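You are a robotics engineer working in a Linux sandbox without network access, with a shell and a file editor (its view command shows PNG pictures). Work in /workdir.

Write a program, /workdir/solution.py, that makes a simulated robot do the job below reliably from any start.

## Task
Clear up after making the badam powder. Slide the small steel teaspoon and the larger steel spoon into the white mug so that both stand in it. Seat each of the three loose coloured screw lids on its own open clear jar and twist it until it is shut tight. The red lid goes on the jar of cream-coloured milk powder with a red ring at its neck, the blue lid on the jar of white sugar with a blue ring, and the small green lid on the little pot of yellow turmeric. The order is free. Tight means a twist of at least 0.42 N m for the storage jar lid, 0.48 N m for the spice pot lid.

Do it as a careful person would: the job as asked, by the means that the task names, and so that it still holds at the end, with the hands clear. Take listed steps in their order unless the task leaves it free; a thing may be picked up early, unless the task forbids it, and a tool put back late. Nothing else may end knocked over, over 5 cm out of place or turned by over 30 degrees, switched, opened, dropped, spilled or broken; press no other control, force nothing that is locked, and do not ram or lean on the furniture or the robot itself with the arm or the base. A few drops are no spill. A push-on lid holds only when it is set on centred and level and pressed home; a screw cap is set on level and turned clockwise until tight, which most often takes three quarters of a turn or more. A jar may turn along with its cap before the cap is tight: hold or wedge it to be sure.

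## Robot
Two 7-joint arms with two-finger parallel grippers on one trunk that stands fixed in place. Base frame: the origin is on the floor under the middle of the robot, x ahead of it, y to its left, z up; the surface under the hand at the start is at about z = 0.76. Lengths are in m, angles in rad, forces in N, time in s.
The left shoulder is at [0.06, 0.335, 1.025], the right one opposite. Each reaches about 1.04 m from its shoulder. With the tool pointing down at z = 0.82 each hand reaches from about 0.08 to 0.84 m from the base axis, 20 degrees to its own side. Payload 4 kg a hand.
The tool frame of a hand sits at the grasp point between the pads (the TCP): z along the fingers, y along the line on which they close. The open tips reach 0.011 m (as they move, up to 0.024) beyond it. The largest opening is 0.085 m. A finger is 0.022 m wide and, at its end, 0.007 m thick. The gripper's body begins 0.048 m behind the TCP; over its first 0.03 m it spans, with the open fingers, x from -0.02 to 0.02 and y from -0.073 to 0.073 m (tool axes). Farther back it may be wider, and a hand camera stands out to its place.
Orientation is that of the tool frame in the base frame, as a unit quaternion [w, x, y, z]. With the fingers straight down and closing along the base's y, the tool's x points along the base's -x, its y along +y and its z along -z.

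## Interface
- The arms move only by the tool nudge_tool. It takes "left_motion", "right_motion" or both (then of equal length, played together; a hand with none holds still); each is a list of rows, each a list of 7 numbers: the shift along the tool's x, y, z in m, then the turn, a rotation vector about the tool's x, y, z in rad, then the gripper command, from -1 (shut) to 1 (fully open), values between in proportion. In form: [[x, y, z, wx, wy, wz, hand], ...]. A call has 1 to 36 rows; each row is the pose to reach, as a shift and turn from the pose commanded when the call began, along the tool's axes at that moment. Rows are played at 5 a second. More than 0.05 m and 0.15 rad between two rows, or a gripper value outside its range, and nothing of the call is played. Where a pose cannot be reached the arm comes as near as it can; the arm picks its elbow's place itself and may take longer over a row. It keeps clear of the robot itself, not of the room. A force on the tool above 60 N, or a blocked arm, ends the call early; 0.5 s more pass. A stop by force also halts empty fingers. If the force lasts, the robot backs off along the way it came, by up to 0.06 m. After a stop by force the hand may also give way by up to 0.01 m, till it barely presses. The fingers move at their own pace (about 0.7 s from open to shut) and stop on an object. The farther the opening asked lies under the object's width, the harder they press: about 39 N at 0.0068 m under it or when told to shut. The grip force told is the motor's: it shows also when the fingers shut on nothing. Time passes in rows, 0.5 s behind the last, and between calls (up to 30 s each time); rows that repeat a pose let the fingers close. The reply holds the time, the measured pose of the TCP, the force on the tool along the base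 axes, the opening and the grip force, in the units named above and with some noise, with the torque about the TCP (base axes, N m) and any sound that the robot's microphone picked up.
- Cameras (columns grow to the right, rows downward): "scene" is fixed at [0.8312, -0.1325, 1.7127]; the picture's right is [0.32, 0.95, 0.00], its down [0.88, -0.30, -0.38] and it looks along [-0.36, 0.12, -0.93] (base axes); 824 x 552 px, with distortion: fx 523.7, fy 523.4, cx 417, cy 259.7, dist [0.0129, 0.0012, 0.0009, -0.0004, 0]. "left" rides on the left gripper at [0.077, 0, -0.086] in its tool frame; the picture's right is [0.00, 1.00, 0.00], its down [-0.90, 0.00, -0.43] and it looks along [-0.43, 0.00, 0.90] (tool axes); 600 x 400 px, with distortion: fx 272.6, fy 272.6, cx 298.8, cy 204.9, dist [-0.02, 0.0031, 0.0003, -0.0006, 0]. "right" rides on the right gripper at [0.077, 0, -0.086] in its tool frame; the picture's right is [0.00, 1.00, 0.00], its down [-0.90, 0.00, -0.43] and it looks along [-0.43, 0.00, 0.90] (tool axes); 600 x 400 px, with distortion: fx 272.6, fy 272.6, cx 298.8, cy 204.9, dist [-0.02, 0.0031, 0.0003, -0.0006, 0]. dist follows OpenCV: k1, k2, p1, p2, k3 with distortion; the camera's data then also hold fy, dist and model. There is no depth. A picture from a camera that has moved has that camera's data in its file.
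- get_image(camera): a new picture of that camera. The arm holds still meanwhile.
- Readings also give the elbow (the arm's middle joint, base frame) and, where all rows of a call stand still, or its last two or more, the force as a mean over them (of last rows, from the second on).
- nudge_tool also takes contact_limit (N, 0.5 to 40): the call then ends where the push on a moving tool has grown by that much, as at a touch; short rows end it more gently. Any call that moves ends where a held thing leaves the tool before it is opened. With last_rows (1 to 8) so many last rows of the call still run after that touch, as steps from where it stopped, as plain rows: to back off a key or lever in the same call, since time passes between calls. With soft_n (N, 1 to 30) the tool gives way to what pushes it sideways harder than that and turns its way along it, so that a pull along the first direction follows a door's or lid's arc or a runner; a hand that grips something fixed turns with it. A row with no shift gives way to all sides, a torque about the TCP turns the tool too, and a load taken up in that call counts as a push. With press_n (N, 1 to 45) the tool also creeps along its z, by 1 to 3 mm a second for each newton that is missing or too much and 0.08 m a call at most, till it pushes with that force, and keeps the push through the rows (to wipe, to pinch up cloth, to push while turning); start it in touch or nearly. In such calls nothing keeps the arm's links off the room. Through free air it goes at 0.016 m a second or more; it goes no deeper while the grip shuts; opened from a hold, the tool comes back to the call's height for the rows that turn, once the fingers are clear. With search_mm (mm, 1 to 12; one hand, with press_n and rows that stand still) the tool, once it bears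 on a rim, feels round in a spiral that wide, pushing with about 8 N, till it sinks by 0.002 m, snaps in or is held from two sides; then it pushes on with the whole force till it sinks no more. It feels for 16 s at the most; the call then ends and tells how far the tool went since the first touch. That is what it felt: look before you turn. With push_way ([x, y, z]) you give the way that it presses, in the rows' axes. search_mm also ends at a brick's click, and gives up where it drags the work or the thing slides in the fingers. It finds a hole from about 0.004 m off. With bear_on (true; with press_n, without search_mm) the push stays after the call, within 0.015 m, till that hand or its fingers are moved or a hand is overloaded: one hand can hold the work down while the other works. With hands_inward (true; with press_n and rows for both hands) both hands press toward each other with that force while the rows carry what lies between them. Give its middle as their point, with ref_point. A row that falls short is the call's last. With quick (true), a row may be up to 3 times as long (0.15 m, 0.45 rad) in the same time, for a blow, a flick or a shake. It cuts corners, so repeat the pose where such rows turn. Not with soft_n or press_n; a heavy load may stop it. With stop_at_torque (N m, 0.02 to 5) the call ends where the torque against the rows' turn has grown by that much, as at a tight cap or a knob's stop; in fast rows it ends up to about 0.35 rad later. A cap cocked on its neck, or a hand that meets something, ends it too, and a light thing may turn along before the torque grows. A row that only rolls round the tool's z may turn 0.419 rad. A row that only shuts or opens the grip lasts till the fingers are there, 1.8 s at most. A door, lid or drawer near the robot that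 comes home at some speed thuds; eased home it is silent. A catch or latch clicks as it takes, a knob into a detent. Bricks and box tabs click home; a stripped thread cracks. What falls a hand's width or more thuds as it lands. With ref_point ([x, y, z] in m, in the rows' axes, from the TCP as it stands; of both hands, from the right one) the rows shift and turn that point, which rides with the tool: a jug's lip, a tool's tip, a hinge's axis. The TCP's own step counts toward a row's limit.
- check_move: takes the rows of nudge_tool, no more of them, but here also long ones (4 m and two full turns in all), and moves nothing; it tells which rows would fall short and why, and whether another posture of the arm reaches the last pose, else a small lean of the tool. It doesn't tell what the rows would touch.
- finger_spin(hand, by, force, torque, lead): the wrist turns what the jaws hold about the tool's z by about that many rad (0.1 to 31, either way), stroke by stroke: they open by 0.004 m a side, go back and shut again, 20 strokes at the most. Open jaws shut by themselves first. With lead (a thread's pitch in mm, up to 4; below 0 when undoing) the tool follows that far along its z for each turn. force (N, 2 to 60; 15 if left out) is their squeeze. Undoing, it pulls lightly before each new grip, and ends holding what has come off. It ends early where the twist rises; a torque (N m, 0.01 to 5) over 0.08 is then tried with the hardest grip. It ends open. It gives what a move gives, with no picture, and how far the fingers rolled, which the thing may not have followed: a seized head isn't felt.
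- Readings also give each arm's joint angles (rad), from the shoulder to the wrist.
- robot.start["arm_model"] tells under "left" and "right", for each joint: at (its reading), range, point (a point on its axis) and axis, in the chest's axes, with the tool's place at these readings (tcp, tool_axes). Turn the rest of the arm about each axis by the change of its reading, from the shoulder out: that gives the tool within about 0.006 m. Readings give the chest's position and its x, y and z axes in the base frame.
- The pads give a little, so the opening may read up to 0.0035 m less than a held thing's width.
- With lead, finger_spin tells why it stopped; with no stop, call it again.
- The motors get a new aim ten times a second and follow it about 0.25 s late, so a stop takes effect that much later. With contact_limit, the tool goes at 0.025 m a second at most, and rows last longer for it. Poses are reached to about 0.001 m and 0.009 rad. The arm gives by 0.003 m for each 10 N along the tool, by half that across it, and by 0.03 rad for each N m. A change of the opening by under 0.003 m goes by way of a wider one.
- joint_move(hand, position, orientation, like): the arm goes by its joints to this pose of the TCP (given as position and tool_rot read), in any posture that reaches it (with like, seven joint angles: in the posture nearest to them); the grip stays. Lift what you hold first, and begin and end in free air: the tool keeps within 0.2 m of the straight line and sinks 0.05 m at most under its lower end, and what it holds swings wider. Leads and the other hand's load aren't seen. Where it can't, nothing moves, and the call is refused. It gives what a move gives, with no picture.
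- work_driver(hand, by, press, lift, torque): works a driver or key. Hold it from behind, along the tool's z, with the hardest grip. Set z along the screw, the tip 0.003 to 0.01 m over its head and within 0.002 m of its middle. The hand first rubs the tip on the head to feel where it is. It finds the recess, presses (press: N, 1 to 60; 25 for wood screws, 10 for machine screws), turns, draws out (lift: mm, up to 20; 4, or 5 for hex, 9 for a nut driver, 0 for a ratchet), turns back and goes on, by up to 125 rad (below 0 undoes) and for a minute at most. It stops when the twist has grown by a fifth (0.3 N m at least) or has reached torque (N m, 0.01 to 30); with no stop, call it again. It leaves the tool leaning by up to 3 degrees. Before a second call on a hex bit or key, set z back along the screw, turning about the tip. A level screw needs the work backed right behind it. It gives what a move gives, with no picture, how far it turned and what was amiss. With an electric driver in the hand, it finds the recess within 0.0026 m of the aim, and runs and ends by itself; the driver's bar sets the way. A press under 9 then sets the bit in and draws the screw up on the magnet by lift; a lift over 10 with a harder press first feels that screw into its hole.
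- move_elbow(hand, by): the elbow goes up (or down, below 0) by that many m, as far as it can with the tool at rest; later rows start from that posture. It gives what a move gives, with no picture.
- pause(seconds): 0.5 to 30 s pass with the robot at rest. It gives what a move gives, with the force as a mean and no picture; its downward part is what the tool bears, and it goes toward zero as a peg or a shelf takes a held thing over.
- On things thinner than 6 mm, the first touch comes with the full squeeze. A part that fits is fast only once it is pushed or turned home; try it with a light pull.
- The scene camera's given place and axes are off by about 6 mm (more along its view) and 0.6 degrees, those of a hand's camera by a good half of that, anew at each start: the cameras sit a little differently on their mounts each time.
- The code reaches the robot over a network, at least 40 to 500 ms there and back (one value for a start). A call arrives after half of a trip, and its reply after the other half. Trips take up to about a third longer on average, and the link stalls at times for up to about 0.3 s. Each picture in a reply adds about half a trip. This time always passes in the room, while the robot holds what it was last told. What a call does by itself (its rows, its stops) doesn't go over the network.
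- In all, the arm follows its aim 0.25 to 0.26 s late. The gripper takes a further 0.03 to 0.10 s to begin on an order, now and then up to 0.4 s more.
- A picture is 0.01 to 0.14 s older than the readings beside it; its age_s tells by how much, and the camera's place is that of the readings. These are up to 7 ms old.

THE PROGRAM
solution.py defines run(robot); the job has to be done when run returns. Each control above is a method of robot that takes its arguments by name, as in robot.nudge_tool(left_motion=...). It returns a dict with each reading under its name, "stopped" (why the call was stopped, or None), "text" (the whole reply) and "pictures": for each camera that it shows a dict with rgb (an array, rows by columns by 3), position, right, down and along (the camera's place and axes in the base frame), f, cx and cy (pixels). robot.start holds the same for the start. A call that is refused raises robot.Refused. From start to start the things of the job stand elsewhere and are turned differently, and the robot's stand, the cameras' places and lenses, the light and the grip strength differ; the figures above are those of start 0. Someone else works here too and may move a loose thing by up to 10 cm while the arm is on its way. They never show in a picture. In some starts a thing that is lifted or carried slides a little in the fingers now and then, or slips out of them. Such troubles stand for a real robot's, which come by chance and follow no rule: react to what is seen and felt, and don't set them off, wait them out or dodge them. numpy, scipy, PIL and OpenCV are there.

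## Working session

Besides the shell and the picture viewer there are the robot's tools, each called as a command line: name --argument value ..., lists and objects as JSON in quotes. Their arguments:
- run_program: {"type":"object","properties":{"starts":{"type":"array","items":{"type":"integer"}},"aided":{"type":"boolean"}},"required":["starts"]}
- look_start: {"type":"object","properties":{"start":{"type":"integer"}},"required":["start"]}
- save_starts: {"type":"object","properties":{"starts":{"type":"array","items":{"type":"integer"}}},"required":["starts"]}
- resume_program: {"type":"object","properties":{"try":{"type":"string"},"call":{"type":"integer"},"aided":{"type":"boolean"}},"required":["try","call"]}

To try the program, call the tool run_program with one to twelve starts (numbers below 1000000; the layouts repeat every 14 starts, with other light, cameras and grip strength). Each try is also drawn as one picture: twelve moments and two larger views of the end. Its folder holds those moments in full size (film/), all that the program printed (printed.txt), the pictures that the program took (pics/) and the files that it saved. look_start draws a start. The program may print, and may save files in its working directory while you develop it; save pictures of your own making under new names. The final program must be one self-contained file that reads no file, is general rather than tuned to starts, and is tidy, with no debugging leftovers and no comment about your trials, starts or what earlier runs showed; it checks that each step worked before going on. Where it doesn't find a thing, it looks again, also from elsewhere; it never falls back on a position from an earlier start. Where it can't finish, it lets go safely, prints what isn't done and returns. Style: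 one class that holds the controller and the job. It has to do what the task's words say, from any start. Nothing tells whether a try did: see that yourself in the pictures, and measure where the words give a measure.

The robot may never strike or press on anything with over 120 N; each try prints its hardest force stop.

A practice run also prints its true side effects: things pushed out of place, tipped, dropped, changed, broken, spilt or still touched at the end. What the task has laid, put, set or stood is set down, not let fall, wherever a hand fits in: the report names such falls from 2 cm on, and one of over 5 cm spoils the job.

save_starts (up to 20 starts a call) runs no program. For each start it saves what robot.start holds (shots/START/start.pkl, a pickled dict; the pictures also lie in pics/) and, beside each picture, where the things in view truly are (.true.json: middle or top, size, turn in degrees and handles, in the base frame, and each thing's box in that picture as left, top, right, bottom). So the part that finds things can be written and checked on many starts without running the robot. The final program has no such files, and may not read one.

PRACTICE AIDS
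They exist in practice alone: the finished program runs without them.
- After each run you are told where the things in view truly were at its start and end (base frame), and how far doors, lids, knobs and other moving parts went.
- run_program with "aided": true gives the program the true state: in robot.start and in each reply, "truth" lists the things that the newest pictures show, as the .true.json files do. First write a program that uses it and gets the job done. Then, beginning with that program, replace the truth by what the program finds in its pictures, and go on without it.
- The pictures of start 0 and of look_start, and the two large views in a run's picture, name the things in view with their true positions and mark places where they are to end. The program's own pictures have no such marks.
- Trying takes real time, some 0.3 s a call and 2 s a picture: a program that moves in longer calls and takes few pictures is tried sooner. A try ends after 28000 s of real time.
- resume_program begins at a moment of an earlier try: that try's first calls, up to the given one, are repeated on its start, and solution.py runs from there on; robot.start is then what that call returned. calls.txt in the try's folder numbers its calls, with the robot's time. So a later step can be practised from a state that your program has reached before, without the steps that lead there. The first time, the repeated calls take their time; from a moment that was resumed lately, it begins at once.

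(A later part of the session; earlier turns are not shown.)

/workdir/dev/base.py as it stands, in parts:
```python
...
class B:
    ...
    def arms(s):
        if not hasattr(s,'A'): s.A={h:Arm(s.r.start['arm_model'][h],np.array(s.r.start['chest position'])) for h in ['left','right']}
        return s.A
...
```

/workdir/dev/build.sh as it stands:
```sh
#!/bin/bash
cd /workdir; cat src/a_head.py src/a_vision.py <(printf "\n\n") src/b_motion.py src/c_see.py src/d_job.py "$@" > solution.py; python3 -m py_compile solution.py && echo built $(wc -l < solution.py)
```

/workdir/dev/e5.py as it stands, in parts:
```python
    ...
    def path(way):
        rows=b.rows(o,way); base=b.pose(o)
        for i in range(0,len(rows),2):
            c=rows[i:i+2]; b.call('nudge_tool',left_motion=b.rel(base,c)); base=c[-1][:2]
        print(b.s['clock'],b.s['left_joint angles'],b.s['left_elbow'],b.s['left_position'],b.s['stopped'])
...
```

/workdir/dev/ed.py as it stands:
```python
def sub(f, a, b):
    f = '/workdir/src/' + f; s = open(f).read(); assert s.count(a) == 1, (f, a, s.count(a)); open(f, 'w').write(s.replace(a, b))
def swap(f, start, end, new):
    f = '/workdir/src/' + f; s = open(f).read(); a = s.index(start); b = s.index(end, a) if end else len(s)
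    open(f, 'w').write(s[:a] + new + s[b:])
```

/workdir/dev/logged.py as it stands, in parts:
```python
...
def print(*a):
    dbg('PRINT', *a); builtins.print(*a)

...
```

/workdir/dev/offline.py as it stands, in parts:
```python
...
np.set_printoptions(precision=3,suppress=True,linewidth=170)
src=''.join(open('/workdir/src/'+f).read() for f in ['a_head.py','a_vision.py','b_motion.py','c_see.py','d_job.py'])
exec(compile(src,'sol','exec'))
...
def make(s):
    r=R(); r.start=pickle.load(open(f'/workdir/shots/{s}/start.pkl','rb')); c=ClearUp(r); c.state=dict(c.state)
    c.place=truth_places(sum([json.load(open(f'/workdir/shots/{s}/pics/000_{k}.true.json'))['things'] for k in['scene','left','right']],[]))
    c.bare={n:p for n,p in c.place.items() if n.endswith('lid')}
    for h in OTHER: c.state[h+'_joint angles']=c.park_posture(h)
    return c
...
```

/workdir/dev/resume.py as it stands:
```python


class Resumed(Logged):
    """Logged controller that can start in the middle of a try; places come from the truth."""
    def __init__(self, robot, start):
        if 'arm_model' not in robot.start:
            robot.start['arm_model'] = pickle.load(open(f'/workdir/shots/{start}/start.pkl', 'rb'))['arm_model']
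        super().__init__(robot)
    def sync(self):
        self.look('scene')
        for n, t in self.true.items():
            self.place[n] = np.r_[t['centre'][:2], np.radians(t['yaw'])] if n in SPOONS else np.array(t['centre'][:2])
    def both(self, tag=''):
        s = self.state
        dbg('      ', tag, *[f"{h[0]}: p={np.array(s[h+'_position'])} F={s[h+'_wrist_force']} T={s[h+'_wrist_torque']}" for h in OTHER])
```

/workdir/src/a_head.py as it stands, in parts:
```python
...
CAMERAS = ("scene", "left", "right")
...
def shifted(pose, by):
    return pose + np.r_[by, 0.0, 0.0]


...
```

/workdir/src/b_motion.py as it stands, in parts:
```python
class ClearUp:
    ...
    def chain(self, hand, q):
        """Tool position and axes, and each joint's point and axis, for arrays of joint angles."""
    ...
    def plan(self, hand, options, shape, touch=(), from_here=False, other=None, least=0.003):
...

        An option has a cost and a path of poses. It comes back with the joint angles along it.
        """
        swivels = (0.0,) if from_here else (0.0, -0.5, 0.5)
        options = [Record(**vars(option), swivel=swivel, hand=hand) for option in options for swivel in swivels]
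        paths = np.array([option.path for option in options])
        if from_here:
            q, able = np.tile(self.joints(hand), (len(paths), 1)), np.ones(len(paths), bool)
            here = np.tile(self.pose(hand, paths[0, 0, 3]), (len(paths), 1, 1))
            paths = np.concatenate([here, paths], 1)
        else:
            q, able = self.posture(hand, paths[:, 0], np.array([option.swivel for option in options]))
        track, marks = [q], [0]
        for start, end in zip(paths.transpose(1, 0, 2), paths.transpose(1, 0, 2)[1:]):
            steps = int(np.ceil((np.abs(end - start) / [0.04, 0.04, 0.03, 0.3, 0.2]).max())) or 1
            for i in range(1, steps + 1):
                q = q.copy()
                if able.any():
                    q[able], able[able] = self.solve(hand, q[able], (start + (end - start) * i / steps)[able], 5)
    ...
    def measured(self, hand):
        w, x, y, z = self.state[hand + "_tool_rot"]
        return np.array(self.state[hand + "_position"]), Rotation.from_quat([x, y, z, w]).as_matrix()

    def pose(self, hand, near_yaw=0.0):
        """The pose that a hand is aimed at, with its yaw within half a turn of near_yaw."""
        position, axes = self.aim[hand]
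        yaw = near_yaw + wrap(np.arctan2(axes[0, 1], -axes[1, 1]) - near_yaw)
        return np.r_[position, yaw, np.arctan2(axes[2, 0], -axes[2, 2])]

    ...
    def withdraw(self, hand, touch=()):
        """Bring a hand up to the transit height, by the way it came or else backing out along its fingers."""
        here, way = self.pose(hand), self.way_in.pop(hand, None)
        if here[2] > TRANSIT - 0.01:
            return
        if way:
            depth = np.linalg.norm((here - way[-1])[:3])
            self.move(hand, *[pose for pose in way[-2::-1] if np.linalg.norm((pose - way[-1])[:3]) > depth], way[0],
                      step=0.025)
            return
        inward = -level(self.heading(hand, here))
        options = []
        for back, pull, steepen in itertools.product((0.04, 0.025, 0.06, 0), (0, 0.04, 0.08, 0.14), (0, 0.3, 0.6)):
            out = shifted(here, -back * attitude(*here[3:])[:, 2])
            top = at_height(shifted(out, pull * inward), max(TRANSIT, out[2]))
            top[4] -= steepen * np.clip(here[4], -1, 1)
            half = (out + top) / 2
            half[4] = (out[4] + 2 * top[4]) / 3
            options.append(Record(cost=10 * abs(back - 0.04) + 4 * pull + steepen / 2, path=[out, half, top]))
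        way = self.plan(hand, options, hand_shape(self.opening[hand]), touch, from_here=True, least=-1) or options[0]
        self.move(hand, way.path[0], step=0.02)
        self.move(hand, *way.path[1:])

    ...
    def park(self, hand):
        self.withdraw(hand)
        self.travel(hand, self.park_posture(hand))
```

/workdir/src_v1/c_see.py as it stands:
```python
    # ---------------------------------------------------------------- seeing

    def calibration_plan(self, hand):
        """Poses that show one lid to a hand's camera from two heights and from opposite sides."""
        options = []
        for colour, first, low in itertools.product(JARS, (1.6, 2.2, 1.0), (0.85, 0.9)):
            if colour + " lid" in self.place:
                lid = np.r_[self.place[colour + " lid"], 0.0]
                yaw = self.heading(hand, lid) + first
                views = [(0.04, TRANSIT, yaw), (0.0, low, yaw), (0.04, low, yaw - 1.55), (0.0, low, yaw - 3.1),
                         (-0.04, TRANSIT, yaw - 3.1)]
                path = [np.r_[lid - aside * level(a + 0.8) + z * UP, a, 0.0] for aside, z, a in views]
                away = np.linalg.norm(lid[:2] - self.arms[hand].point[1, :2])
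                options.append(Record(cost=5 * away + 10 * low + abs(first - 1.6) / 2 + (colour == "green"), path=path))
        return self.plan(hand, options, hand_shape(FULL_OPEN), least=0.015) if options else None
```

```bash
cd /workdir; cat dev/logged.py dev/rs_fail044.py; cat > /tmp/rs.py <<'E'


def run(robot):
    c = Resumed(robot, 700812)
    print('START', robot.start['text'][:900])
    c.sync()
    c.place.pop('red lid', None); c.done.add('red'); c.capped.add('red')
    orig = c.command
    def command(name, **a):
        r = orig(name, **a)
        print(name, np.round(a.get('right_motion', []), 3).tolist(), '\n   ->', c.state['text'][:900].replace('\n', ' | '))
        return r
    c.command = command
    print('pose', c.pose('right'))
    for i in range(4):
        try:
            c.park('right'); print('parked'); break
        except RuntimeError as e:
            print('ERR', e, c.pose('right'))
E
dev/build.sh dev/logged.py dev/resume.py /tmp/rs.py
```

```text
import pickle, builtins, time
np.set_printoptions(precision=4, suppress=True, linewidth=200)
_f = open('dbg.txt', 'w')
def dbg(*a):
    _f.write(' '.join(map(str, a)) + '\n'); _f.flush()
def print(*a):
    dbg('PRINT', *a); builtins.print(*a)

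class Logged(ClearUp):
    def __init__(self, robot):
        self.n = 0; self.npic = 0; self.log = []; self.true = {}; self.focus = []; self.tag = ''
        super().__init__(robot); self.take_truth(robot.start)
    def take_truth(self, r):
        T = r.get('truth') or []
        for kind, nm in (('storage jar', 'jar'), ('storage jar lid', 'lid')):
            L = sorted([t for t in T if t['name'] == kind and 'centre' in t], key=lambda t: t['centre'][1])
            for t in L:
                known = [c for c in ('red', 'blue') if f'{c} {nm}' in self.true]
                c = None
                if len(L) == 2: c = ('red', 'blue')[L.index(t)]
                elif len(known) == 2: c = min(known, key=lambda c: np.linalg.norm(np.array(self.true[f'{c} {nm}']['centre']) - t['centre']))
                else: c = 'red' if t['centre'][1] < 0.1 else 'blue'
                self.true[f'{c} {nm}'] = t
        for t in T:
            n = {'spice pot': 'green jar', 'spice pot lid': 'green lid', 'spoon': 'spoon', 'teaspoon': 'teaspoon'}.get(t['name'])
            if n and 'centre' in t: self.true[n] = t
            if t['name'] == 'mug' and 'top' in t: self.true['mug'] = dict(t, centre=t['top'], tilt=0)
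    def command(self, name, **k):
        try:
            stopped = super().command(name, **k)
        except RuntimeError as e:
            dbg('REFUSED', name, e); raise
        self.n += 1; r = self.state; self.take_truth(r)
        h = k.get('hand') or ('left' if 'left_motion' in k else 'right')
        p = np.array(r[h + '_position']); R = self.measured(h)[1]
        yaw = np.arctan2(R[0, 1], -R[1, 1]); pitch = np.arctan2(R[2, 0], -R[2, 2])
        ex = {a: b for a, b in k.items() if a in ('contact_limit', 'press_n', 'stop_at_torque')}
        line = f"[{self.n}] {r['clock']:.1f} {name[:5]} {h[0]} p={p} y={yaw:.2f} pi={pitch:.2f} F={r[h+'_wrist_force']} T={r[h+'_wrist_torque']} o={r[h+'_opening']} g={r[h+'_grasp_force']} {ex or ''}"
        o = OTHER[h]
        if o in self.way_in: line += f" oF={r[o+'_wrist_force']} oT={r[o+'_wrist_torque'][2]} oo={r[o+'_opening']}"
        if name == 'joint_move': line += f" dq={np.abs(np.array(k['like'])-self.joints(h)).max():.2f}"
        for n in self.focus:
            t = self.true.get(n)
            if t: line += f" | {n} {t['centre']} y{t['yaw']} t{t['tilt']}" + (f" in{((np.array(t['centre'])-p)@R*1000).round(0)}" if h in self.load and 'jar' not in n and n != 'mug' else '')
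        if stopped: line += ' stop' if 'asked' in stopped else ' STOP ' + stopped[:140]
        snd = [l for l in r['text'].split('\n') if 'sound' in l.lower() or 'heard' in l.lower()]
        dbg(line, *snd)
        self.log.append((self.n, name, {a: b for a, b in k.items() if 'motion' not in a}, {a: b for a, b in r.items() if a != 'pictures'}))
        return stopped
    def look(self, cam):
        class R:
            def get_image(_, camera):
                r = real.get_image(camera=camera); self.take_truth(r); return r
        real = self.robot; self.robot = R()
        try: v = super().look(cam)
        finally: self.robot = real
        self.n += 1; self.npic += 1
        dbg(f'[{self.n}] picture {cam}')
        self.log.append((self.n, 'get_image', dict(camera=cam), dict(true=dict(self.true), state={a: b for a, b in self.state.items() if a not in ('pictures', 'truth')}, place=dict(self.place), mount=self.mount[cam].copy(), capped=set(self.capped))))
        return v
    def err(self, n, p):
        t = self.true.get(n.replace('jar', 'lid') if n.split()[0] in self.capped else n) or self.true.get(n.replace('ring', 'jar').replace('top', 'lid'))
        if p is None: return 'NONE'
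        if not t: return f'{p}'
        return f"{((p[:2] - t['centre'][:2]) * 1000).round(1)}" + (f" a{np.degrees(wrap(p[2] - np.radians(t['yaw']))):.0f}" if n in SPOONS else '')
    def spot(self, view, name, middle, reach, whole=False):
        SC.clear(); p = super().spot(view, name, middle, reach, whole)
        dbg('     spot', name, reach, 'err', self.err(name, p), 'scores', np.round(SC, 2)); return p
    def find_held_lid(self, hand, colour, pitch):
        SC.clear(); on, p = super().find_held_lid(hand, colour, pitch); pos, ax = self.measured(hand); t = self.true.get(colour + ' lid')
        dbg('     held', (on * 1000).round(1), round(p, 3), np.round(SC, 2), 'top', pos + ax @ on, 'err', t and ((pos + ax @ on - t['centre'] - UP * 0.0075) * 1000).round(1)); return on, p
    def calibrate_hand(self, hand):
        super().calibrate_hand(hand); n = self.calibrated[hand]; dbg('     mount', hand, (self.mount[hand] * 1000).round(1), n, self.err(n, self.place[n]))
    def close_jar(self, c):
        self.focus = [c + ' lid', c + ' jar']; dbg('=== jar', c); super().close_jar(c); dbg('=== DONE', c)
    def stand_spoon(self, n):
        self.focus = [n, 'mug']; dbg('=== spoon', n); super().stand_spoon(n); dbg('=== DONE', n)
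    def mug_mouth(self):
        s = super().mug_mouth(); last = getattr(self, 'last_shade', None)
        dbg('     darker', s and last and np.mean(s.shade < 0.85 * last.shade)); self.last_shade = s; return s
    def lay_aside(self, n):
        dbg('--- aside', n); super().lay_aside(n); dbg('--- laid', self.err(n, self.place[n]))
    def shift_jar(self, c, goal):
        self.focus = [c + ' lid', c + ' jar', 'teaspoon']; dbg('--- shift', c, goal); super().shift_jar(c, goal); dbg('--- shifted')
    def reach_for(self, *a, **k):
        p = super().reach_for(*a, **k); dbg('     plan', {a: np.round(b, 3) for a, b in vars(p).items() if a in ('yaw', 'pitch', 'sweep', 'lean', 'askew', 'along', 'gap', 'cost')}, p.hand); return p
    def work(self):
        try: super().work()
        finally: pickle.dump(self.log, open('log.pkl', 'wb')); dbg('cpu', time.process_time())
SC = []
def _wrapf(f, i):
    def g(*a, **k):
        r = f(*a, **k); SC.append(float(r[i])); return r
    return g
_mc = match_circle
def match_circle(*a):
    r = _mc(*a); SC.append(float(r[0][0])); return r
match_spoon, fit_circle = _wrapf(match_spoon, 0), _wrapf(fit_circle, 1)

def run(robot):
    Logged(robot).work()


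def run(robot):
    global TRIES
    D = {0: {'bare': {'red lid': [0.5, -0.12], 'blue lid': [0.53, 0.3], 'green lid': [0.55, -0.27]}, 'home': [0.67, 0.0], 'cast': {'scene': [0.97258061170578, 1.0119249820709229, 1.0150753259658813], 'left': [0.9923518300056458, 1.0100502967834473, 0.9982935190200806], 'right': [0.9881706833839417, 1.003636360168457, 1.0102670192718506]}}, 11: {'bare': {'red lid': [0.45, -0.12], 'blue lid': [0.48, 0.3], 'green lid': [0.5, -0.27]}, 'home': [0.62, 0.0], 'cast': {'scene': [0.995192289352417, 1.0083612203598022, 0.9981096982955933], 'left': [0.9850746393203735, 1.0226244926452637, 0.9910714030265808], 'right': [0.9961831569671631, 1.0037593841552734, 1.003937005996704]}}}
    robot.start.setdefault('pictures', {})
    for cam in CAMERAS: robot.start['pictures'][cam] = dict(rgb=np.full((4, 4, 3), 100, np.uint8))
    c = Resumed(robot, 0); c.sync()
    first = c.true['green lid']['centre'][2] < 0.8; d = D[0 if first else 11]
    arr = lambda d: {k: np.array(v) for k, v in d.items()}
    c.cast, c.bare = arr(d['cast']), arr(d['bare'])
    c.calibrated = {'left': 'blue lid', 'right': 'red lid'}
    c.opening = {h: min(0.085, c.state[h + '_opening']) for h in OTHER}
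    c.capped = {'red', 'blue'} if first else set(JARS); c.done = set(c.capped)
    for k in c.capped: c.place.pop(k + ' lid', None)
    global JOBS
    if first: JOBS = JOBS[:4]
    else:
        c.done.add('spoon'); c.place.pop('spoon', None); TRIES = 4
    c.work()
built 1713
```

resume_program --try "051_start700812" --call 88 --aided true

```text
start 700812: the program crashed; ended at 186 s after 0 calls; force stops 0; side effects: none; picture: runs/053_start700812/film.png
truly, at the start (base frame, m): teaspoon middle [0.587, -0.018, 0.767], turned -85.0 degrees; mug top [0.878, 0.071, 0.767], turned 170.0 degrees; spoon middle [0.484, 0.117, 0.769], turned -168.0 degrees; storage jar middle [0.67, 0.0, 0.821], turned -90.0 degrees; storage jar middle [0.68, 0.2, 0.821], turned -90.0 degrees; spice pot middle [0.645, -0.185, 0.804], turned 155.0 degrees; storage jar lid middle [0.53, 0.3, 0.767], turned -90.0 degrees; storage jar lid middle [0.5, -0.12, 0.767], turned -90.0 degrees; spice pot lid middle [0.55, -0.27, 0.767], turned -90.0 degrees
truly, at the end (base frame, m): teaspoon middle [0.587, -0.018, 0.767], turned -85.0 degrees; mug top [0.878, 0.071, 0.767], turned 170.0 degrees; spoon middle [0.484, 0.117, 0.769], turned -168.0 degrees; storage jar middle [0.671, 0.005, 0.821], turned -89.0 degrees; storage jar middle [0.68, 0.2, 0.821], turned -90.0 degrees; spice pot middle [0.645, -0.185, 0.804], turned 155.0 degrees; storage jar lid middle [0.671, 0.005, 0.879], turned 11.0 degrees; mug middle [0.86, 0.074, 0.807], turned 170.0 degrees; spice pot lid middle [0.55, -0.27, 0.767], turned -90.0 degrees; big grinder jar middle [0.97, -0.177, 0.833], turned -90.0 degrees; storage jar lid middle [0.53, 0.3, 0.767], turned -90.0 degrees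; big grinder jar lid middle [0.721, -0.346, 0.78], turned -70.0 degrees
truly, parts that move: kitchen scale tare button slides from 0 (shut) to 2 (open) mm: -0 at the start, -0 to -0 on the way, -0 at the end; dial turns from 0 (shut) to 355 (open) degrees: 0 at the start, 0 to 0 on the way, 0 at the end; mixer speed dial turns from 0 (shut) to 120 (open) degrees: 0 at the start, 0 to 0 on the way, 0 at the end
Traceback (most recent call last):
  File "solution.py", line 1698, in run
    c = Resumed(robot, 700812)
  File "solution.py", line 1687, in __init__
    super().__init__(robot)
    ~~~~~~~~~~~~~~~~^^^^^^^
  File "solution.py", line 1590, in __init__
    super().__init__(robot); self.take_truth(robot.start)
    ~~~~~~~~~~~~~~~~^^^^^^^
  File "solution.py", line 366, in __init__
    self.cast = {camera: colour_cast(robot.start["pictures"][camera]["rgb"]) for camera in CAMERAS}
                                     ~~~~~~~~~~~~~~~~~~~~~~~^^^^^^^^
KeyError: 'scene'
```

```bash
cd /workdir; python3 - <<'E'
s=open('/tmp/rs.py').read()
s=s.replace("    c = Resumed(robot, 700812)\n","    robot.start.setdefault('pictures', {})\n    for cam in CAMERAS: robot.start['pictures'][cam] = dict(rgb=np.full((4, 4, 3), 100, np.uint8))\n    c = Resumed(robot, 700812)\n")
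open('/tmp/rs.py','w').write(s)
E
dev/build.sh dev/logged.py dev/resume.py /tmp/rs.py
```

```text
built 1715
```

resume_program --try "051_start700812" --call 88 --aided true

```text
start 700812: the program ran to its end; ended at 193 s after 4 calls; force stops 0; side effects: none; picture: runs/054_start700812/film.png
truly, at the start (base frame, m): teaspoon middle [0.587, -0.018, 0.767], turned -85.0 degrees; mug top [0.878, 0.071, 0.767], turned 170.0 degrees; spoon middle [0.484, 0.117, 0.769], turned -168.0 degrees; storage jar middle [0.67, 0.0, 0.821], turned -90.0 degrees; storage jar middle [0.68, 0.2, 0.821], turned -90.0 degrees; spice pot middle [0.645, -0.185, 0.804], turned 155.0 degrees; storage jar lid middle [0.53, 0.3, 0.767], turned -90.0 degrees; storage jar lid middle [0.5, -0.12, 0.767], turned -90.0 degrees; spice pot lid middle [0.55, -0.27, 0.767], turned -90.0 degrees
truly, at the end (base frame, m): teaspoon middle [0.587, -0.018, 0.767], turned -85.0 degrees; mug top [0.878, 0.071, 0.767], turned 170.0 degrees; spoon middle [0.484, 0.117, 0.769], turned -168.0 degrees; storage jar middle [0.671, 0.005, 0.821], turned -89.0 degrees; storage jar middle [0.68, 0.2, 0.821], turned -90.0 degrees; spice pot middle [0.645, -0.185, 0.804], turned 155.0 degrees; storage jar lid middle [0.53, 0.3, 0.767], turned -90.0 degrees; spice pot lid middle [0.55, -0.27, 0.767], turned -90.0 degrees
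24] | left_wrist_force: [0.1, 0.7, 0.4] | left_wrist_torque: [0.0, -0.02, 0.0] | left_opening: 0.0853 | left_grasp_force: 0.1 | left_joint angles: [-0.71, -0.222, -0.07, 2.033, -0.18, 1.131, 0.703] | left_elbow: [-0.0139, 0.2745, 1.4378] | right_position: [0.6715, 0.0045, 0.9274] | right_tool_rot: [-0.002, 0.848, 0.531, 0.001] | right_wrist_force: [-0.3, 0.5, 0.1] | right_wrist_torque: [0.01, 0.01, 0.01] | right_opening: 0.0855 | right_grasp_force: 0.0 | right_joint angles: [0.511, 1.15, 0.106, 0.29, -0.101, 1.7, 0.637] | right_elbow: [0.3971, -0.1476, 1.1952] | right joints allow a turn about the tool's z of: [3.665, -2.443] | chest position: [0.0, -0.0, 1.0248] | chest axes: [[1.0, 0.0, 0.0], [0.0, 1.0, 0.0], [0.0, 0.0, 1.0]]
nudge_tool [[-0.016, -0.011, -0.031, 0.0, -0.0, 0.0, 1.0], [-0.032, -0.023, -0.063, 0.0, 0.0, 0.0, 1.0]] 
   -> clock: 188.2 | left_position: [0.3106, 0.4523, 1.06] | left_tool_rot: [-0.001, 0.992, -0.001, 0.124] | left_wrist_force: [0.3, 0.3, 0.7] | left_wrist_torque: [-0.04, -0.04, 0.02] | left_opening: 0.0853 | left_grasp_force: 0.1 | left_joint angles: [-0.71, -0.22, -0.07, 2.033, -0.18, 1.133, 0.702] | left_elbow: [-0.0139, 0.2745, 1.4378] | right_position: [0.637, -0.0158, 0.9894] | right_tool_rot: [-0.001, 0.848, 0.531, 0.002] | right_wrist_force: [0.0, -0.9, 0.2] | right_wrist_torque: [0.01, -0.05, 0.04] | right_opening: 0.0855 | right_grasp_force: 0.1 | right_joint angles: [0.518, 0.949, 0.101, 0.527, -0.086, 1.663, 0.649] | right_elbow: [0.3586, -0.1629, 1.2689] | right joints allow a turn about the tool's z of: [3.84, -2.443] | chest position: [-0.0001, -0.0, 1.0248] | chest axes: [[1.0, 0.0, 0.0], [0.0, 1.0, 0.0], [0.0, 0.0, 1.0]]
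joint_move [] 
   -> clock: 192.8 | left_position: [0.3106, 0.4523, 1.0601] | left_tool_rot: [-0.001, 0.992, -0.001, 0.124] | left_wrist_force: [0.0, -0.1, 0.2] | left_wrist_torque: [0.01, 0.01, 0.0] | left_opening: 0.0853 | left_grasp_force: 0.0 | left_joint angles: [-0.71, -0.222, -0.07, 2.033, -0.18, 1.131, 0.703] | left_elbow: [-0.0139, 0.2745, 1.4378] | right_position: [0.3095, -0.4529, 1.0601] | right_tool_rot: [0.001, 0.992, 0.0, 0.125] | right_wrist_force: [-0.3, 0.3, 0.5] | right_wrist_torque: [0.03, -0.01, -0.02] | right_opening: 0.0855 | right_grasp_force: 0.0 | right_joint angles: [-0.705, -0.223, -0.063, 2.035, -0.18, 1.133, 0.703] | right_elbow: [-0.0159, -0.2736, 1.435] | chest position: [0.0, -0.0, 1.0248] | chest axes: [[1.0, 0.0, 0.0], [0.0, 1.0, 0.0], [0.0, 0.0, 1.0]]
parked
```

```bash
cd /workdir; cp final_050.py solution.py; cat runs/054_start700812/printed.txt | cut -c1-1200 | sed 's/left_position.*left_elbow//' | head -20
```

```text
START clock: 186.0
left_position: [0.3106, 0.4524, 1.06]
left_tool_rot: [-0.001, 0.992, -0.001, 0.124]
left_wrist_force: [-0.6, -0.5, 0.1]
left_mean force: [0.19, 0.22, -0.03]
left_wrist_torque: [-0.01, -0.02, 0.02]
left_opening: 0.0853
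left_grasp_force: 0.1
left_joint angles: [-0.71, -0.222, -0.07, 2.033, -0.18, 1.131, 0.703]
left_elbow: [-0.0139, 0.2745, 1.4378]
right_position: [0.6715, 0.0045, 0.9274]
right_tool_rot: [-0.002, 0.848, 0.531, 0.001]
right_wrist_force: [0.4, -0.4, -0.5]
right_mean force: [-0.05, 0.02, 0.79]
right_wrist_torque: [-0.02, 0.01, -0.01]
right_opening: 0.0855
right_grasp_force: 0.0
right_joint angles: [0.511, 1.15, 0.106, 0.29, -0.101, 1.702, 0.637]
right_elbow: [0.3971, -0.1476, 1.1952]
right joints allow a turn about the tool's z of: [3.665, -2.443]
```

```bash
cd /workdir; cat > /tmp/t3.py <<'E'
import sys; sys.path.insert(0,'/workdir/dev')
from offline import *
c=make(700812); del c.place['red lid']
q=[0.511, 1.15, 0.106, 0.29, -0.101, 1.702, 0.637]
c.state.update({'right_joint angles':q,'right_position':[0.6715,0.0045,0.9274],'right_tool_rot':[-0.002,0.848,0.531,0.001]})
print('model',c.chain('right',np.array(q))[0], c.arms['right'].low, np.array(c.robot.start['arm_model']['right']['range'])[3])
moves=[]
c.move=lambda hand,*p,**k: moves.extend(p)
orig=c.plan
def plan(*a,**k):
    r=orig(*a,**k); print('plan',r and round(r.cost,2),end=' '); return r
c.plan=plan
for d in ([0,0,0],[0,0,0.001],[0.001,0,0.001],[0.002,0.001,0.002],[0.004,0.002,0.004],[-0.002,0,0]):
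    p,R=c.measured('right'); c.aim['right']=(p+d,R); moves.clear()
    c.withdraw('right'); print(d,[m[:3].round(3).tolist() for m in moves])
E
python3 /tmp/t3.py; grep -l "stopped short: None" runs/*/printed.txt
```

```text
model [0.671 0.004 0.927] [-2.954 -2.099 -2.954  0.3   -2.954 -1.942 -2.954] [0.035 2.531]
plan 1.34 [0, 0, 0] [[0.672, 0.004, 0.927], [0.654, -0.005, 0.959], [0.637, -0.015, 0.99]]
plan 1.34 [0, 0, 0.001] [[0.672, 0.004, 0.928], [0.654, -0.005, 0.959], [0.637, -0.015, 0.99]]
plan None [0.001, 0, 0.001] [[0.672, 0.004, 0.968], [0.672, 0.004, 0.979], [0.672, 0.004, 0.99]]
plan None [0.002, 0.001, 0.002] [[0.673, 0.005, 0.969], [0.673, 0.005, 0.98], [0.673, 0.005, 0.99]]
plan None [0.004, 0.002, 0.004] [[0.675, 0.006, 0.971], [0.675, 0.006, 0.981], [0.675, 0.006, 0.99]]
plan 1.34 [-0.002, 0, 0] [[0.67, 0.004, 0.927], [0.652, -0.005, 0.959], [0.635, -0.015, 0.99]]
runs/022_start6/printed.txt
runs/023_start103/printed.txt
runs/023_start104/printed.txt
runs/023_start110/printed.txt
runs/051_start700812/printed.txt
```

```bash
cd /workdir; python3 - <<'E'
import sys; sys.path.insert(0,'/workdir/dev')
from ed import *
sub('b_motion.py','''            options.append(Record(cost=10 * abs(back - 0.04) + 4 * pull + steepen / 2, path=[out, half, top]))
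''','''            options.append(Record(cost=10 * abs(back - 0.04) + 4 * pull + steepen / 2,
                                  path=[out if back else half, half, top]))
''')
E
cat >> /tmp/t3.py <<'E'
print('stretched')
for q4 in (0.04,0.1,0.2,0.29,0.4):
    qq=np.array(q); qq[1]+= (0.29-q4)*0.52; qq[3]=q4; qq[5]+=(0.29-q4)*0.48
    p,R=c.chain('right',qq)[:2]; c.state['right_joint angles']=qq
    for d in ([0,0,0],[0.003,0.002,0.002],[0.008,0.004,0.004]):
        c.aim['right']=(p+d,R); moves.clear(); c.withdraw('right'); print(q4,c.pose('right').round(3),[m[:3].round(3).tolist() for m in moves])
E
python3 /tmp/t3.py
```

```text
model [0.671 0.004 0.927] [-2.954 -2.099 -2.954  0.3   -2.954 -1.942 -2.954] [0.035 2.531]
plan 1.34 [0, 0, 0] [[0.654, -0.005, 0.959], [0.654, -0.005, 0.959], [0.637, -0.015, 0.99]]
plan 1.34 [0, 0, 0.001] [[0.654, -0.005, 0.959], [0.654, -0.005, 0.959], [0.637, -0.015, 0.99]]
plan 1.34 [0.001, 0, 0.001] [[0.655, -0.005, 0.959], [0.655, -0.005, 0.959], [0.638, -0.015, 0.99]]
plan 1.34 [0.002, 0.001, 0.002] [[0.656, -0.004, 0.96], [0.656, -0.004, 0.96], [0.639, -0.014, 0.99]]
plan 1.34 [0.004, 0.002, 0.004] [[0.658, -0.003, 0.961], [0.658, -0.003, 0.961], [0.641, -0.013, 0.99]]
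plan 1.34 [-0.002, 0, 0] [[0.652, -0.005, 0.959], [0.652, -0.005, 0.959], [0.635, -0.015, 0.99]]
stretched
plan 2.09 0.04 [ 0.678  0.015  0.913  1.143 -0.003] [[0.661, 0.005, 0.951], [0.661, 0.005, 0.951], [0.643, -0.005, 0.99]]
plan 2.09 0.04 [ 0.681  0.017  0.915  1.143 -0.003] [[0.664, 0.007, 0.952], [0.664, 0.007, 0.952], [0.646, -0.003, 0.99]]
plan 2.25 0.04 [ 0.686  0.019  0.917  1.143 -0.003] [[0.651, -0.001, 0.953], [0.651, -0.001, 0.953], [0.616, -0.02, 0.99]]
plan 1.91 0.1 [ 0.677  0.013  0.917  1.137 -0.001] [[0.66, 0.003, 0.953], [0.66, 0.003, 0.953], [0.642, -0.007, 0.99]]
plan 1.91 0.1 [ 0.68   0.015  0.919  1.137 -0.001] [[0.663, 0.005, 0.954], [0.663, 0.005, 0.954], [0.645, -0.005, 0.99]]
plan 2.07 0.1 [ 0.685  0.017  0.921  1.137 -0.001] [[0.65, -0.003, 0.955], [0.65, -0.003, 0.955], [0.615, -0.022, 0.99]]
plan 1.61 0.2 [0.675 0.009 0.922 1.127 0.001] [[0.657, -0.001, 0.956], [0.657, -0.001, 0.956], [0.64, -0.011, 0.99]]
plan 1.61 0.2 [0.678 0.011 0.924 1.127 0.001] [[0.66, 0.001, 0.957], [0.66, 0.001, 0.957], [0.643, -0.009, 0.99]]
plan 1.77 0.2 [0.683 0.013 0.926 1.127 0.001] [[0.648, -0.007, 0.958], [0.648, -0.007, 0.958], [0.613, -0.026, 0.99]]
plan 1.34 0.29 [0.671 0.004 0.927 1.118 0.003] [[0.653, -0.006, 0.959], [0.653, -0.006, 0.959], [0.636, -0.015, 0.99]]
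plan 1.34 0.29 [0.674 0.006 0.929 1.118 0.003] [[0.656, -0.004, 0.96], [0.656, -0.004, 0.96], [0.639, -0.013, 0.99]]
plan 1.5 0.29 [0.679 0.008 0.931 1.118 0.003] [[0.644, -0.011, 0.961], [0.644, -0.011, 0.961], [0.609, -0.031, 0.99]]
plan 1.01 0.4 [ 0.665 -0.002  0.933  1.107  0.005] [[0.647, -0.012, 0.961], [0.647, -0.012, 0.961], [0.63, -0.021, 0.99]]
plan 1.01 0.4 [ 0.668 -0.     0.935  1.107  0.005] [[0.65, -0.01, 0.962], [0.65, -0.01, 0.962], [0.633, -0.019, 0.99]]
plan 1.17 0.4 [0.673 0.002 0.937 1.107 0.005] [[0.638, -0.017, 0.963], [0.638, -0.017, 0.963], [0.603, -0.037, 0.99]]
```

```bash
cd /workdir; python3 - <<'E'
import sys; sys.path.insert(0,'/workdir/dev')
from ed import *
sub('b_motion.py','''            options.append(Record(cost=10 * abs(back - 0.04) + 4 * pull + steepen / 2,
                                  path=[out if back else half, half, top]))
''','''            first = out if back else (3 * out + half) / 4  # a stretched arm has to draw in from the outset
            options.append(Record(cost=10 * abs(back - 0.04) + 4 * pull + steepen / 2, path=[first, half, top]))
''')
E
python3 /tmp/t3.py; cat src/c_see.py
```

```text
model [0.671 0.004 0.927] [-2.954 -2.099 -2.954  0.3   -2.954 -1.942 -2.954] [0.035 2.531]
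plan 1.34 [0, 0, 0] [[0.667, 0.002, 0.935], [0.654, -0.005, 0.959], [0.637, -0.015, 0.99]]
plan 1.34 [0, 0, 0.001] [[0.667, 0.002, 0.936], [0.654, -0.005, 0.959], [0.637, -0.015, 0.99]]
plan 1.34 [0.001, 0, 0.001] [[0.668, 0.002, 0.936], [0.655, -0.005, 0.959], [0.638, -0.015, 0.99]]
plan 1.5 [0.002, 0.001, 0.002] [[0.665, 0.001, 0.937], [0.639, -0.014, 0.96], [0.604, -0.033, 0.99]]
plan 1.74 [0.004, 0.002, 0.004] [[0.66, -0.002, 0.939], [0.614, -0.027, 0.961], [0.553, -0.061, 0.99]]
plan 1.34 [-0.002, 0, 0] [[0.665, 0.002, 0.935], [0.652, -0.005, 0.959], [0.635, -0.015, 0.99]]
stretched
plan 2.24 0.04 [ 0.678  0.015  0.913  1.143 -0.003] [[0.674, 0.013, 0.922], [0.661, 0.005, 0.951], [0.643, -0.005, 0.99]]
plan 2.49 0.04 [ 0.681  0.017  0.915  1.143 -0.003] [[0.666, 0.008, 0.924], [0.62, -0.018, 0.952], [0.559, -0.052, 0.99]]
plan None 0.04 [ 0.686  0.019  0.917  1.143 -0.003] [[0.686, 0.019, 0.957], [0.686, 0.019, 0.973], [0.686, 0.019, 0.99]]
plan 1.91 0.1 [ 0.677  0.013  0.917  1.137 -0.001] [[0.673, 0.01, 0.926], [0.66, 0.003, 0.953], [0.642, -0.007, 0.99]]
plan 2.31 0.1 [ 0.68   0.015  0.919  1.137 -0.001] [[0.665, 0.006, 0.927], [0.619, -0.02, 0.954], [0.558, -0.054, 0.99]]
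plan None 0.1 [ 0.685  0.017  0.921  1.137 -0.001] [[0.685, 0.017, 0.961], [0.685, 0.017, 0.975], [0.685, 0.017, 0.99]]
plan 1.61 0.2 [0.675 0.009 0.922 1.127 0.001] [[0.67, 0.006, 0.931], [0.657, -0.001, 0.956], [0.64, -0.011, 0.99]]
plan 1.77 0.2 [0.678 0.011 0.924 1.127 0.001] [[0.669, 0.006, 0.933], [0.643, -0.009, 0.957], [0.608, -0.028, 0.99]]
plan None 0.2 [0.683 0.013 0.926 1.127 0.001] [[0.683, 0.013, 0.966], [0.683, 0.013, 0.978], [0.683, 0.013, 0.99]]
plan 1.34 0.29 [0.671 0.004 0.927 1.118 0.003] [[0.667, 0.002, 0.935], [0.653, -0.006, 0.959], [0.636, -0.015, 0.99]]
plan 1.5 0.29 [0.674 0.006 0.929 1.118 0.003] [[0.665, 0.001, 0.937], [0.639, -0.013, 0.96], [0.604, -0.033, 0.99]]
plan None 0.29 [0.679 0.008 0.931 1.118 0.003] [[0.679, 0.008, 0.971], [0.679, 0.008, 0.981], [0.679, 0.008, 0.99]]
plan 1.01 0.4 [ 0.665 -0.002  0.933  1.107  0.005] [[0.66, -0.005, 0.94], [0.647, -0.012, 0.961], [0.63, -0.021, 0.99]]
plan 1.1 0.4 [ 0.668 -0.     0.935  1.107  0.005] [[0.663, -0.003, 0.942], [0.65, -0.01, 0.962], [0.633, -0.019, 0.99]]
plan 1.42 0.4 [0.673 0.002 0.937 1.107 0.005] [[0.664, -0.003, 0.943], [0.638, -0.017, 0.963], [0.603, -0.037, 0.99]]
    # ---------------------------------------------------------------- seeing

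    def look(self, camera):
        picture = self.robot.get_image(camera=camera)["pictures"][camera]
        view = Record(rgb=np.float32(picture["rgb"] / self.cast[camera]), position=np.array(picture["position"]),
                      axes=np.array([picture[axis] for axis in ("right", "down", "along")]).T,
                      f=picture["f"], fy=picture.get("fy", picture["f"]), cx=picture["cx"], cy=picture["cy"],
                      dist=picture.get("dist", np.zeros(5)))
        return remounted(view, self.mount[camera])

    def circle(self, name):
        """The circle by which a round thing is known: a lid's top, an open jar's ring, the mug's rim."""
        if name == "mug":
            return Record(kind="rim", colour="white", radius=MUG.radius - 0.001, height=MUG.rim)
        colour, part = name.split()
        jar = JARS[colour]
        if part == "ring" or (part == "jar" and colour not in self.capped):
            return Record(kind="ring", colour=colour, radius=jar.ring_radius, height=jar.ring)
        return Record(kind="disc", colour=colour, radius=jar.lid_radius,
                      height=LID_HEIGHT if part == "lid" else jar.rim + 0.005)

    def spot_spoon(self, view, name, middle, reach, least):
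        """Where a view shows a spoon lying, or None. What may be the other spoon is passed over.

        If middle has a yaw, it is where the spoon is known to lie, and just there a faint match will do.
        """
        length, rival = SPOONS[name].length, next(other for other in SPOONS if other != name)
        fine, faint = np.linspace(-0.1, 0.1, 13), None
        taken = [self.place[rival]] if rival in self.place and rival not in self.unseen else []
        if len(middle) == 3:
            score, place = match_spoon(view, length, middle, 0.008, 0.001, middle[2] + fine)
            if score > 0.27:
                faint, least = place, max(least, score + 0.06)
        else:
            taken += self.empty[name]
        for _ in range(2):
            score, place = match_spoon(view, length, middle, reach, 0.002, np.arange(120) * np.pi / 60, taken)
            if score < least:
                break
            near = place[2] + fine
            if rival in self.done or match_spoon(view, SPOONS[rival].length, place, 0.035, 0.002, near)[0] < score:
                return match_spoon(view, length, place, 0.005, 0.001, near)[1]
            taken.append(place)
        return faint

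    def spot(self, view, name, middle, reach, whole=False):
        """Where a view shows a thing within reach of a point, or None; with whole, it must be all in sight."""
        if name in SPOONS:
            return self.spot_spoon(view, name, middle, reach, 0.4 if whole else 0.38)
        circle = self.circle(name)
        for score, place in match_circle(view, circle, middle, reach):
            if score < (0.3 if circle.kind == "ring" else 0.45) + 0.15 * whole:
                break
            fit, share = fit_circle(view, circle, lying(circle), np.r_[place, circle.radius], (0.004, 0.002))
            expected = not whole and not self.differ(fit[:2], middle)
            if share > 0.4 and abs(fit[2] / circle.radius - 1) < 0.12:
                if name != "mug" or expected or white_and_hollow(mouth(view, fit[:2])):
                    return fit[:2]
        return None

    def find(self, hand, name):
        """Measure a thing's place with a hand's camera, if need be from a little higher."""
        place, here = self.spot(self.look(hand), name, self.place[name], NEARBY), self.pose(hand)
        if place is None:
            self.move(hand, shifted(here, UP * 0.04), step=0.02, rest=3)
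            place = self.spot(self.look(hand), name, self.place[name], NEARBY)
            self.move(hand, here, step=0.02)
        if place is None:
            self.unseen.add(name)
            self.empty.get(name, []).append(self.place[name])
            raise RuntimeError(f"the {name} is not to be seen where it was")
        self.unseen.discard(name)
        self.place[name] = place

    def mug_mouth(self):
        """Where the scene camera shows the mug and how bright each bit of its mouth, or None."""
        view = self.look("scene")
        place = self.spot(view, "mug", self.place["mug"], NEARBY, whole=True)
        return None if place is None else Record(place=place, shade=mouth(view, place).mean(2))

    def upside_down(self, hand, name):
        """Whether a hand's camera shows a lid as a bright rim round a shaded hollow."""
        circle = self.circle(name)
        radii = circle.radius - np.array([0.0008, 0.0016, 0.0024, 0.0055, 0.007])
        points = np.r_[self.place[name], TABLE + circle.height] + radii[:, None, None] * AROUND
        bright = colours_at(self.look(hand), points).max(2)
        return np.nanmedian(bright[:3].max(0) / (bright[3:].mean(0) + 1)) > 1.2

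    def find_held_lid(self, hand, colour, pitch):
        """The middle of a held lid's top in tool axes, and the tool's pitch that holds the lid level."""
        position, axes = self.measured(hand)
        circle = self.circle(colour + " lid")

        def shape_of(guess):
            return position + axes @ guess[:3], axes @ attitude(0.0, guess[3]).T, circle.radius

        fit, share = fit_circle(self.look(hand), circle, shape_of,
                                np.r_[self.lid_on_tool(JARS[colour], pitch), pitch], (0.014, 0.006, 0.002))
        if share < 0.6 or abs(fit[3] - pitch) > 0.3:
            raise RuntimeError(f"the {colour} lid does not lie well in the fingers")
        return fit[:3], fit[3]

    def things(self):
        """The names of the things that should be standing or lying on the table."""
        return ([colour + " jar" for colour in JARS] + [colour + " lid" for colour in JARS if colour not in self.capped]
                + ["mug"] + [name for name in SPOONS if name not in self.done])

    def missing(self):
        return [name for name in self.things() if name not in self.place or name in self.unseen]

    def take_in(self, view, names, middle, reach):
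        """Bring the places of things up to date from one view; small differences leave finer measurements alone."""
        for name in names:
            place = None if name in self.missing() else self.spot(view, name, self.place[name], NEARBY, whole=True)
            if place is None:
                place = self.spot(view, name, middle, reach, whole=True)
            if place is not None:
                self.unseen.discard(name)
                if name.endswith("lid"):
                    self.bare.setdefault(name, place)
                if name not in self.place or self.differ(place, self.place[name]):
                    self.place[name] = place

    @staticmethod
    def differ(place, other):
        change = place - other
        return np.linalg.norm(change[:2]) > MOVED or np.any(np.abs(wrap(change[2:])) > 0.15)

    def review(self, view):
        """Check in a view which jars bear their lids, and that no spoon lies beside the mug."""
        for colour in JARS:
            jar = self.place.get(colour + " jar")
            if jar is None:
                continue
            if self.spot(view, colour + " ring", jar, 0.03, whole=True) is not None:
                self.capped.discard(colour)
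                self.done.discard(colour)
            elif self.spot(view, colour + " top", jar, 0.03, whole=True) is not None:
                self.capped.add(colour)
                self.place.pop(colour + " lid", None)
        for name in self.done & set(SPOONS):
            if self.spot(view, name, self.place["mug"], 0.2, whole=True) is not None:
                self.done.remove(name)

    def survey(self):
        """With the arms parked, find all things: in the scene picture, and what that misses from the hands."""
        view = self.look("scene")
        self.review(view)
        self.take_in(view, self.things(), WORKSPACE.middle, WORKSPACE.reach)
        for hand in OTHER:
            side = np.sign(self.arms[hand].point[1, 1])
            for ahead, aside in ((0.45, 0.1), (0.45, 0.32), (0.72, 0.32), (0.72, 0.1)):
                pose = np.array([ahead, side * aside, TRANSIT + 0.07, 0.0, 0.45])
                q, able = self.posture(hand, pose[None], np.zeros(1))
                if self.missing() and able[0]:
                    self.travel(hand, q[0])
                    self.take_in(self.look(hand), self.missing(), pose[:2] + [0.06, 0.0], 0.25)
            self.park(hand)

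    def calibration_plan(self, hand):
        """Poses that show one lid to a hand's camera from two heights and from opposite sides."""
        options = []
        for colour, first, low in itertools.product(JARS, (1.6, 2.2, 1.0), (0.85, 0.9)):
            if colour + " lid" in self.place:
                lid = np.r_[self.place[colour + " lid"], 0.0]
                yaw = self.heading(hand, lid) + first
                views = [(0.04, TRANSIT, yaw), (0.0, low, yaw), (0.04, low, yaw - 1.55), (0.0, low, yaw - 3.1),
                         (-0.04, TRANSIT, yaw - 3.1)]
                path = [np.r_[lid - aside * level(a + 0.8) + z * UP, a, 0.0] for aside, z, a in views]
                away = np.linalg.norm(lid[:2] - self.arms[hand].point[1, :2])
                cost = 5 * away + 10 * low + abs(first - 1.6) / 2 + (colour == "green")
                options.append(Record(cost=cost, path=path, name=colour + " lid"))
        return self.plan(hand, options, hand_shape(FULL_OPEN), least=0.015) if options else None

    def calibrate_hand(self, hand):
        """Learn how a hand's camera really sits."""
        plan = self.calibration_plan(hand)
        if not plan:
            raise RuntimeError(f"there is no lid to show to the {hand} camera")
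        self.mount[hand] = np.zeros(6)
        self.travel(hand, plan.q[0])
        views, places = [], []
        for pose in plan.path:
            self.move(hand, pose, rest=4)
            views.append(self.look(hand))
            places.append(self.spot(views[-1], plan.name, self.place[plan.name], NEARBY))
        self.park(hand)
        if any(place is None for place in places) or np.ptp(places, axis=0).max() > 0.025:
            raise RuntimeError(f"the {plan.name} did not keep still for the {hand} camera")
        mount, place, spread = fit_mount(views, self.circle(plan.name), places)
        if spread > 0.0012:
            raise RuntimeError(f"the pictures of the {hand} camera do not agree")
        self.mount[hand], self.place[plan.name] = mount, place
        self.calibrated[hand] = plan.name

    def calibrate(self):
        """Calibrate the hands' cameras, then the scene camera by the lids that they have measured."""
        for hand in OTHER:
            if hand not in self.calibrated:
                self.calibrate_hand(hand)
        names = set(self.calibrated.values()) & set(self.place)
        self.mount["scene"] = np.zeros(6)
        view = self.look("scene")
        pairs = [(self.spot(view, name, self.place[name], 0.04), self.place[name]) for name in names]
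        points = [[np.r_[place, TABLE + LID_HEIGHT] for place in pair] for pair in pairs if pair[0] is not None]
        if points:
            self.mount["scene"] = fit_offset(view, *np.swapaxes(points, 0, 1))
            view = remounted(view, self.mount["scene"])
            for name in set(self.place) - names:
                place = self.spot(view, name, self.place[name], 0.04)
                self.place[name] = self.place[name] if place is None else place
```

```bash
cd /workdir; python3 - <<'E'
import sys; sys.path.insert(0,'/workdir/dev')
from ed import *
sub('b_motion.py','''            here = np.tile(self.pose(hand, paths[0, 0, 3]), (len(paths), 1, 1))
            paths = np.concatenate([here, paths], 1)
''','''            here = self.pose(hand, paths[0, 0, 3])
            paths = np.concatenate([np.tile(here, (len(paths), 1, 1)), paths], 1)
            paths = shifted(paths, self.chain(hand, q[0])[0] - here[:3])  # from where the joints have the tool
''')
E
python3 /tmp/t3.py; OMP_NUM_THREADS=1 python3 /tmp/t.py | head -14; grep -n "from_here" src/*.py
```

```text
model [0.671 0.004 0.927] [-2.954 -2.099 -2.954  0.3   -2.954 -1.942 -2.954] [0.035 2.531]
plan 1.34 [0, 0, 0] [[0.667, 0.002, 0.935], [0.654, -0.005, 0.959], [0.637, -0.015, 0.99]]
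plan 1.34 [0, 0, 0.001] [[0.667, 0.002, 0.936], [0.654, -0.005, 0.959], [0.637, -0.015, 0.99]]
plan 1.34 [0.001, 0, 0.001] [[0.668, 0.002, 0.936], [0.655, -0.005, 0.959], [0.638, -0.015, 0.99]]
plan 1.34 [0.002, 0.001, 0.002] [[0.669, 0.003, 0.937], [0.656, -0.004, 0.96], [0.639, -0.014, 0.99]]
plan 1.34 [0.004, 0.002, 0.004] [[0.671, 0.004, 0.939], [0.658, -0.003, 0.961], [0.641, -0.013, 0.99]]
plan 1.34 [-0.002, 0, 0] [[0.665, 0.002, 0.935], [0.652, -0.005, 0.959], [0.635, -0.015, 0.99]]
stretched
plan 2.24 0.04 [ 0.678  0.015  0.913  1.143 -0.003] [[0.674, 0.013, 0.922], [0.661, 0.005, 0.951], [0.643, -0.005, 0.99]]
plan 2.25 0.04 [ 0.681  0.017  0.915  1.143 -0.003] [[0.677, 0.015, 0.924], [0.664, 0.007, 0.952], [0.646, -0.003, 0.99]]
plan 2.27 0.04 [ 0.686  0.019  0.917  1.143 -0.003] [[0.682, 0.017, 0.926], [0.669, 0.009, 0.953], [0.651, -0.001, 0.99]]
plan 1.91 0.1 [ 0.677  0.013  0.917  1.137 -0.001] [[0.673, 0.01, 0.926], [0.66, 0.003, 0.953], [0.642, -0.007, 0.99]]
plan 1.91 0.1 [ 0.68   0.015  0.919  1.137 -0.001] [[0.676, 0.012, 0.927], [0.663, 0.005, 0.954], [0.645, -0.005, 0.99]]
plan 1.91 0.1 [ 0.685  0.017  0.921  1.137 -0.001] [[0.681, 0.014, 0.929], [0.668, 0.007, 0.955], [0.65, -0.003, 0.99]]
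plan 1.61 0.2 [0.675 0.009 0.922 1.127 0.001] [[0.67, 0.006, 0.931], [0.657, -0.001, 0.956], [0.64, -0.011, 0.99]]
plan 1.61 0.2 [0.678 0.011 0.924 1.127 0.001] [[0.673, 0.008, 0.933], [0.66, 0.001, 0.957], [0.643, -0.009, 0.99]]
plan 1.61 0.2 [0.683 0.013 0.926 1.127 0.001] [[0.678, 0.01, 0.934], [0.665, 0.003, 0.958], [0.648, -0.007, 0.99]]
plan 1.34 0.29 [0.671 0.004 0.927 1.118 0.003] [[0.667, 0.002, 0.935], [0.653, -0.006, 0.959], [0.636, -0.015, 0.99]]
plan 1.34 0.29 [0.674 0.006 0.929 1.118 0.003] [[0.67, 0.004, 0.937], [0.656, -0.004, 0.96], [0.639, -0.013, 0.99]]
plan 1.34 0.29 [0.679 0.008 0.931 1.118 0.003] [[0.675, 0.006, 0.939], [0.661, -0.002, 0.961], [0.644, -0.011, 0.99]]
plan 1.01 0.4 [ 0.665 -0.002  0.933  1.107  0.005] [[0.66, -0.005, 0.94], [0.647, -0.012, 0.961], [0.63, -0.021, 0.99]]
plan 1.01 0.4 [ 0.668 -0.     0.935  1.107  0.005] [[0.663, -0.003, 0.942], [0.65, -0.01, 0.962], [0.633, -0.019, 0.99]]
plan 1.01 0.4 [0.673 0.002 0.937 1.107 0.005] [[0.668, -0.001, 0.943], [0.655, -0.008, 0.963], [0.638, -0.017, 0.99]]
0 teaspoon no hold | spoon x-wi -0.016 -> +0.060 dy +0.000 gap 0.016 t0.1
1 teaspoon x-wi -0.074 -> +0.060 dy +0.054 gap 0.036 t0.1 | spoon x-wi -0.069 -> +0.045 dy +0.000 gap 0.029 t0.1
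2 teaspoon x-wi -0.064 -> +0.045 dy +0.000 gap 0.019 t0.2 | spoon x-wi -0.020 -> +0.060 dy +0.000 gap 0.015 t0.1
3 teaspoon x-wi -0.072 -> +0.045 dy +0.000 gap 0.023 t0.2 | spoon x-wi -0.094 -> +0.060 dy +0.000 gap 0.084 t0.2
4 teaspoon x-wi -0.033 -> +0.045 dy +0.000 gap 0.018 t0.2 | spoon x-wi +0.000 -> +0.060 dy -0.024 gap 0.025 t0.1
5 teaspoon x-wi -0.053 -> +0.030 dy +0.000 gap 0.017 t0.2 | spoon no hold
6 teaspoon x-wi -0.036 -> +0.045 dy +0.032 gap 0.020 t0.3 | spoon x-wi -0.067 -> +0.060 dy +0.000 gap 0.020 t0.1
7 teaspoon x-wi -0.031 -> +0.045 dy +0.030 gap 0.020 t0.1 | spoon x-wi +0.000 -> +0.060 dy -0.024 gap 0.025 t0.2
8 teaspoon x-wi -0.036 -> +0.060 dy +0.038 gap 0.018 t0.2 | spoon x-wi -0.065 -> +0.060 dy -0.050 gap 0.019 t0.2
9 teaspoon x-wi +0.034 -> +0.060 dy +0.000 gap 0.040 t0.1 | spoon x-wi +0.024 -> +0.060 dy -0.029 gap 0.026 t0.1
10 teaspoon x-wi +0.016 -> +0.060 dy -0.035 gap 0.023 t0.1 | spoon x-wi -0.039 -> +0.060 dy +0.000 gap 0.042 t0.1
11 teaspoon x-wi -0.036 -> +0.060 dy +0.038 gap 0.033 t0.2 | spoon x-wi -0.039 -> +0.060 dy +0.000 gap 0.030 t0.1
12 teaspoon x-wi +0.002 -> +0.060 dy -0.046 gap 0.024 t0.2 | spoon x-wi -0.021 -> +0.060 dy +0.000 gap 0.027 t0.1
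13 teaspoon x-wi -0.071 -> +0.060 dy +0.000 gap 0.026 t0.1 | spoon x-wi -0.047 -> +0.060 dy +0.086 gap 0.019 t0.2
src/b_motion.py:131:    def plan(self, hand, options, shape, touch=(), from_here=False, other=None, least=0.003):
src/b_motion.py:136:        swivels = (0.0,) if from_here else (0.0, -0.5, 0.5)
src/b_motion.py:139:        if from_here:
src/b_motion.py:162:            option.gap = self.clearance(hand, track[i, int(from_here):], shape, things, other)
src/b_motion.py:304:        way = self.plan(hand, options, hand_shape(self.opening[hand]), touch, from_here=True, least=-1) or options[0]
src/d_job.py:532:        return self.plan(hand, options, hand_shape(load.width, load.balls), from_here=True, least=0.008)
```

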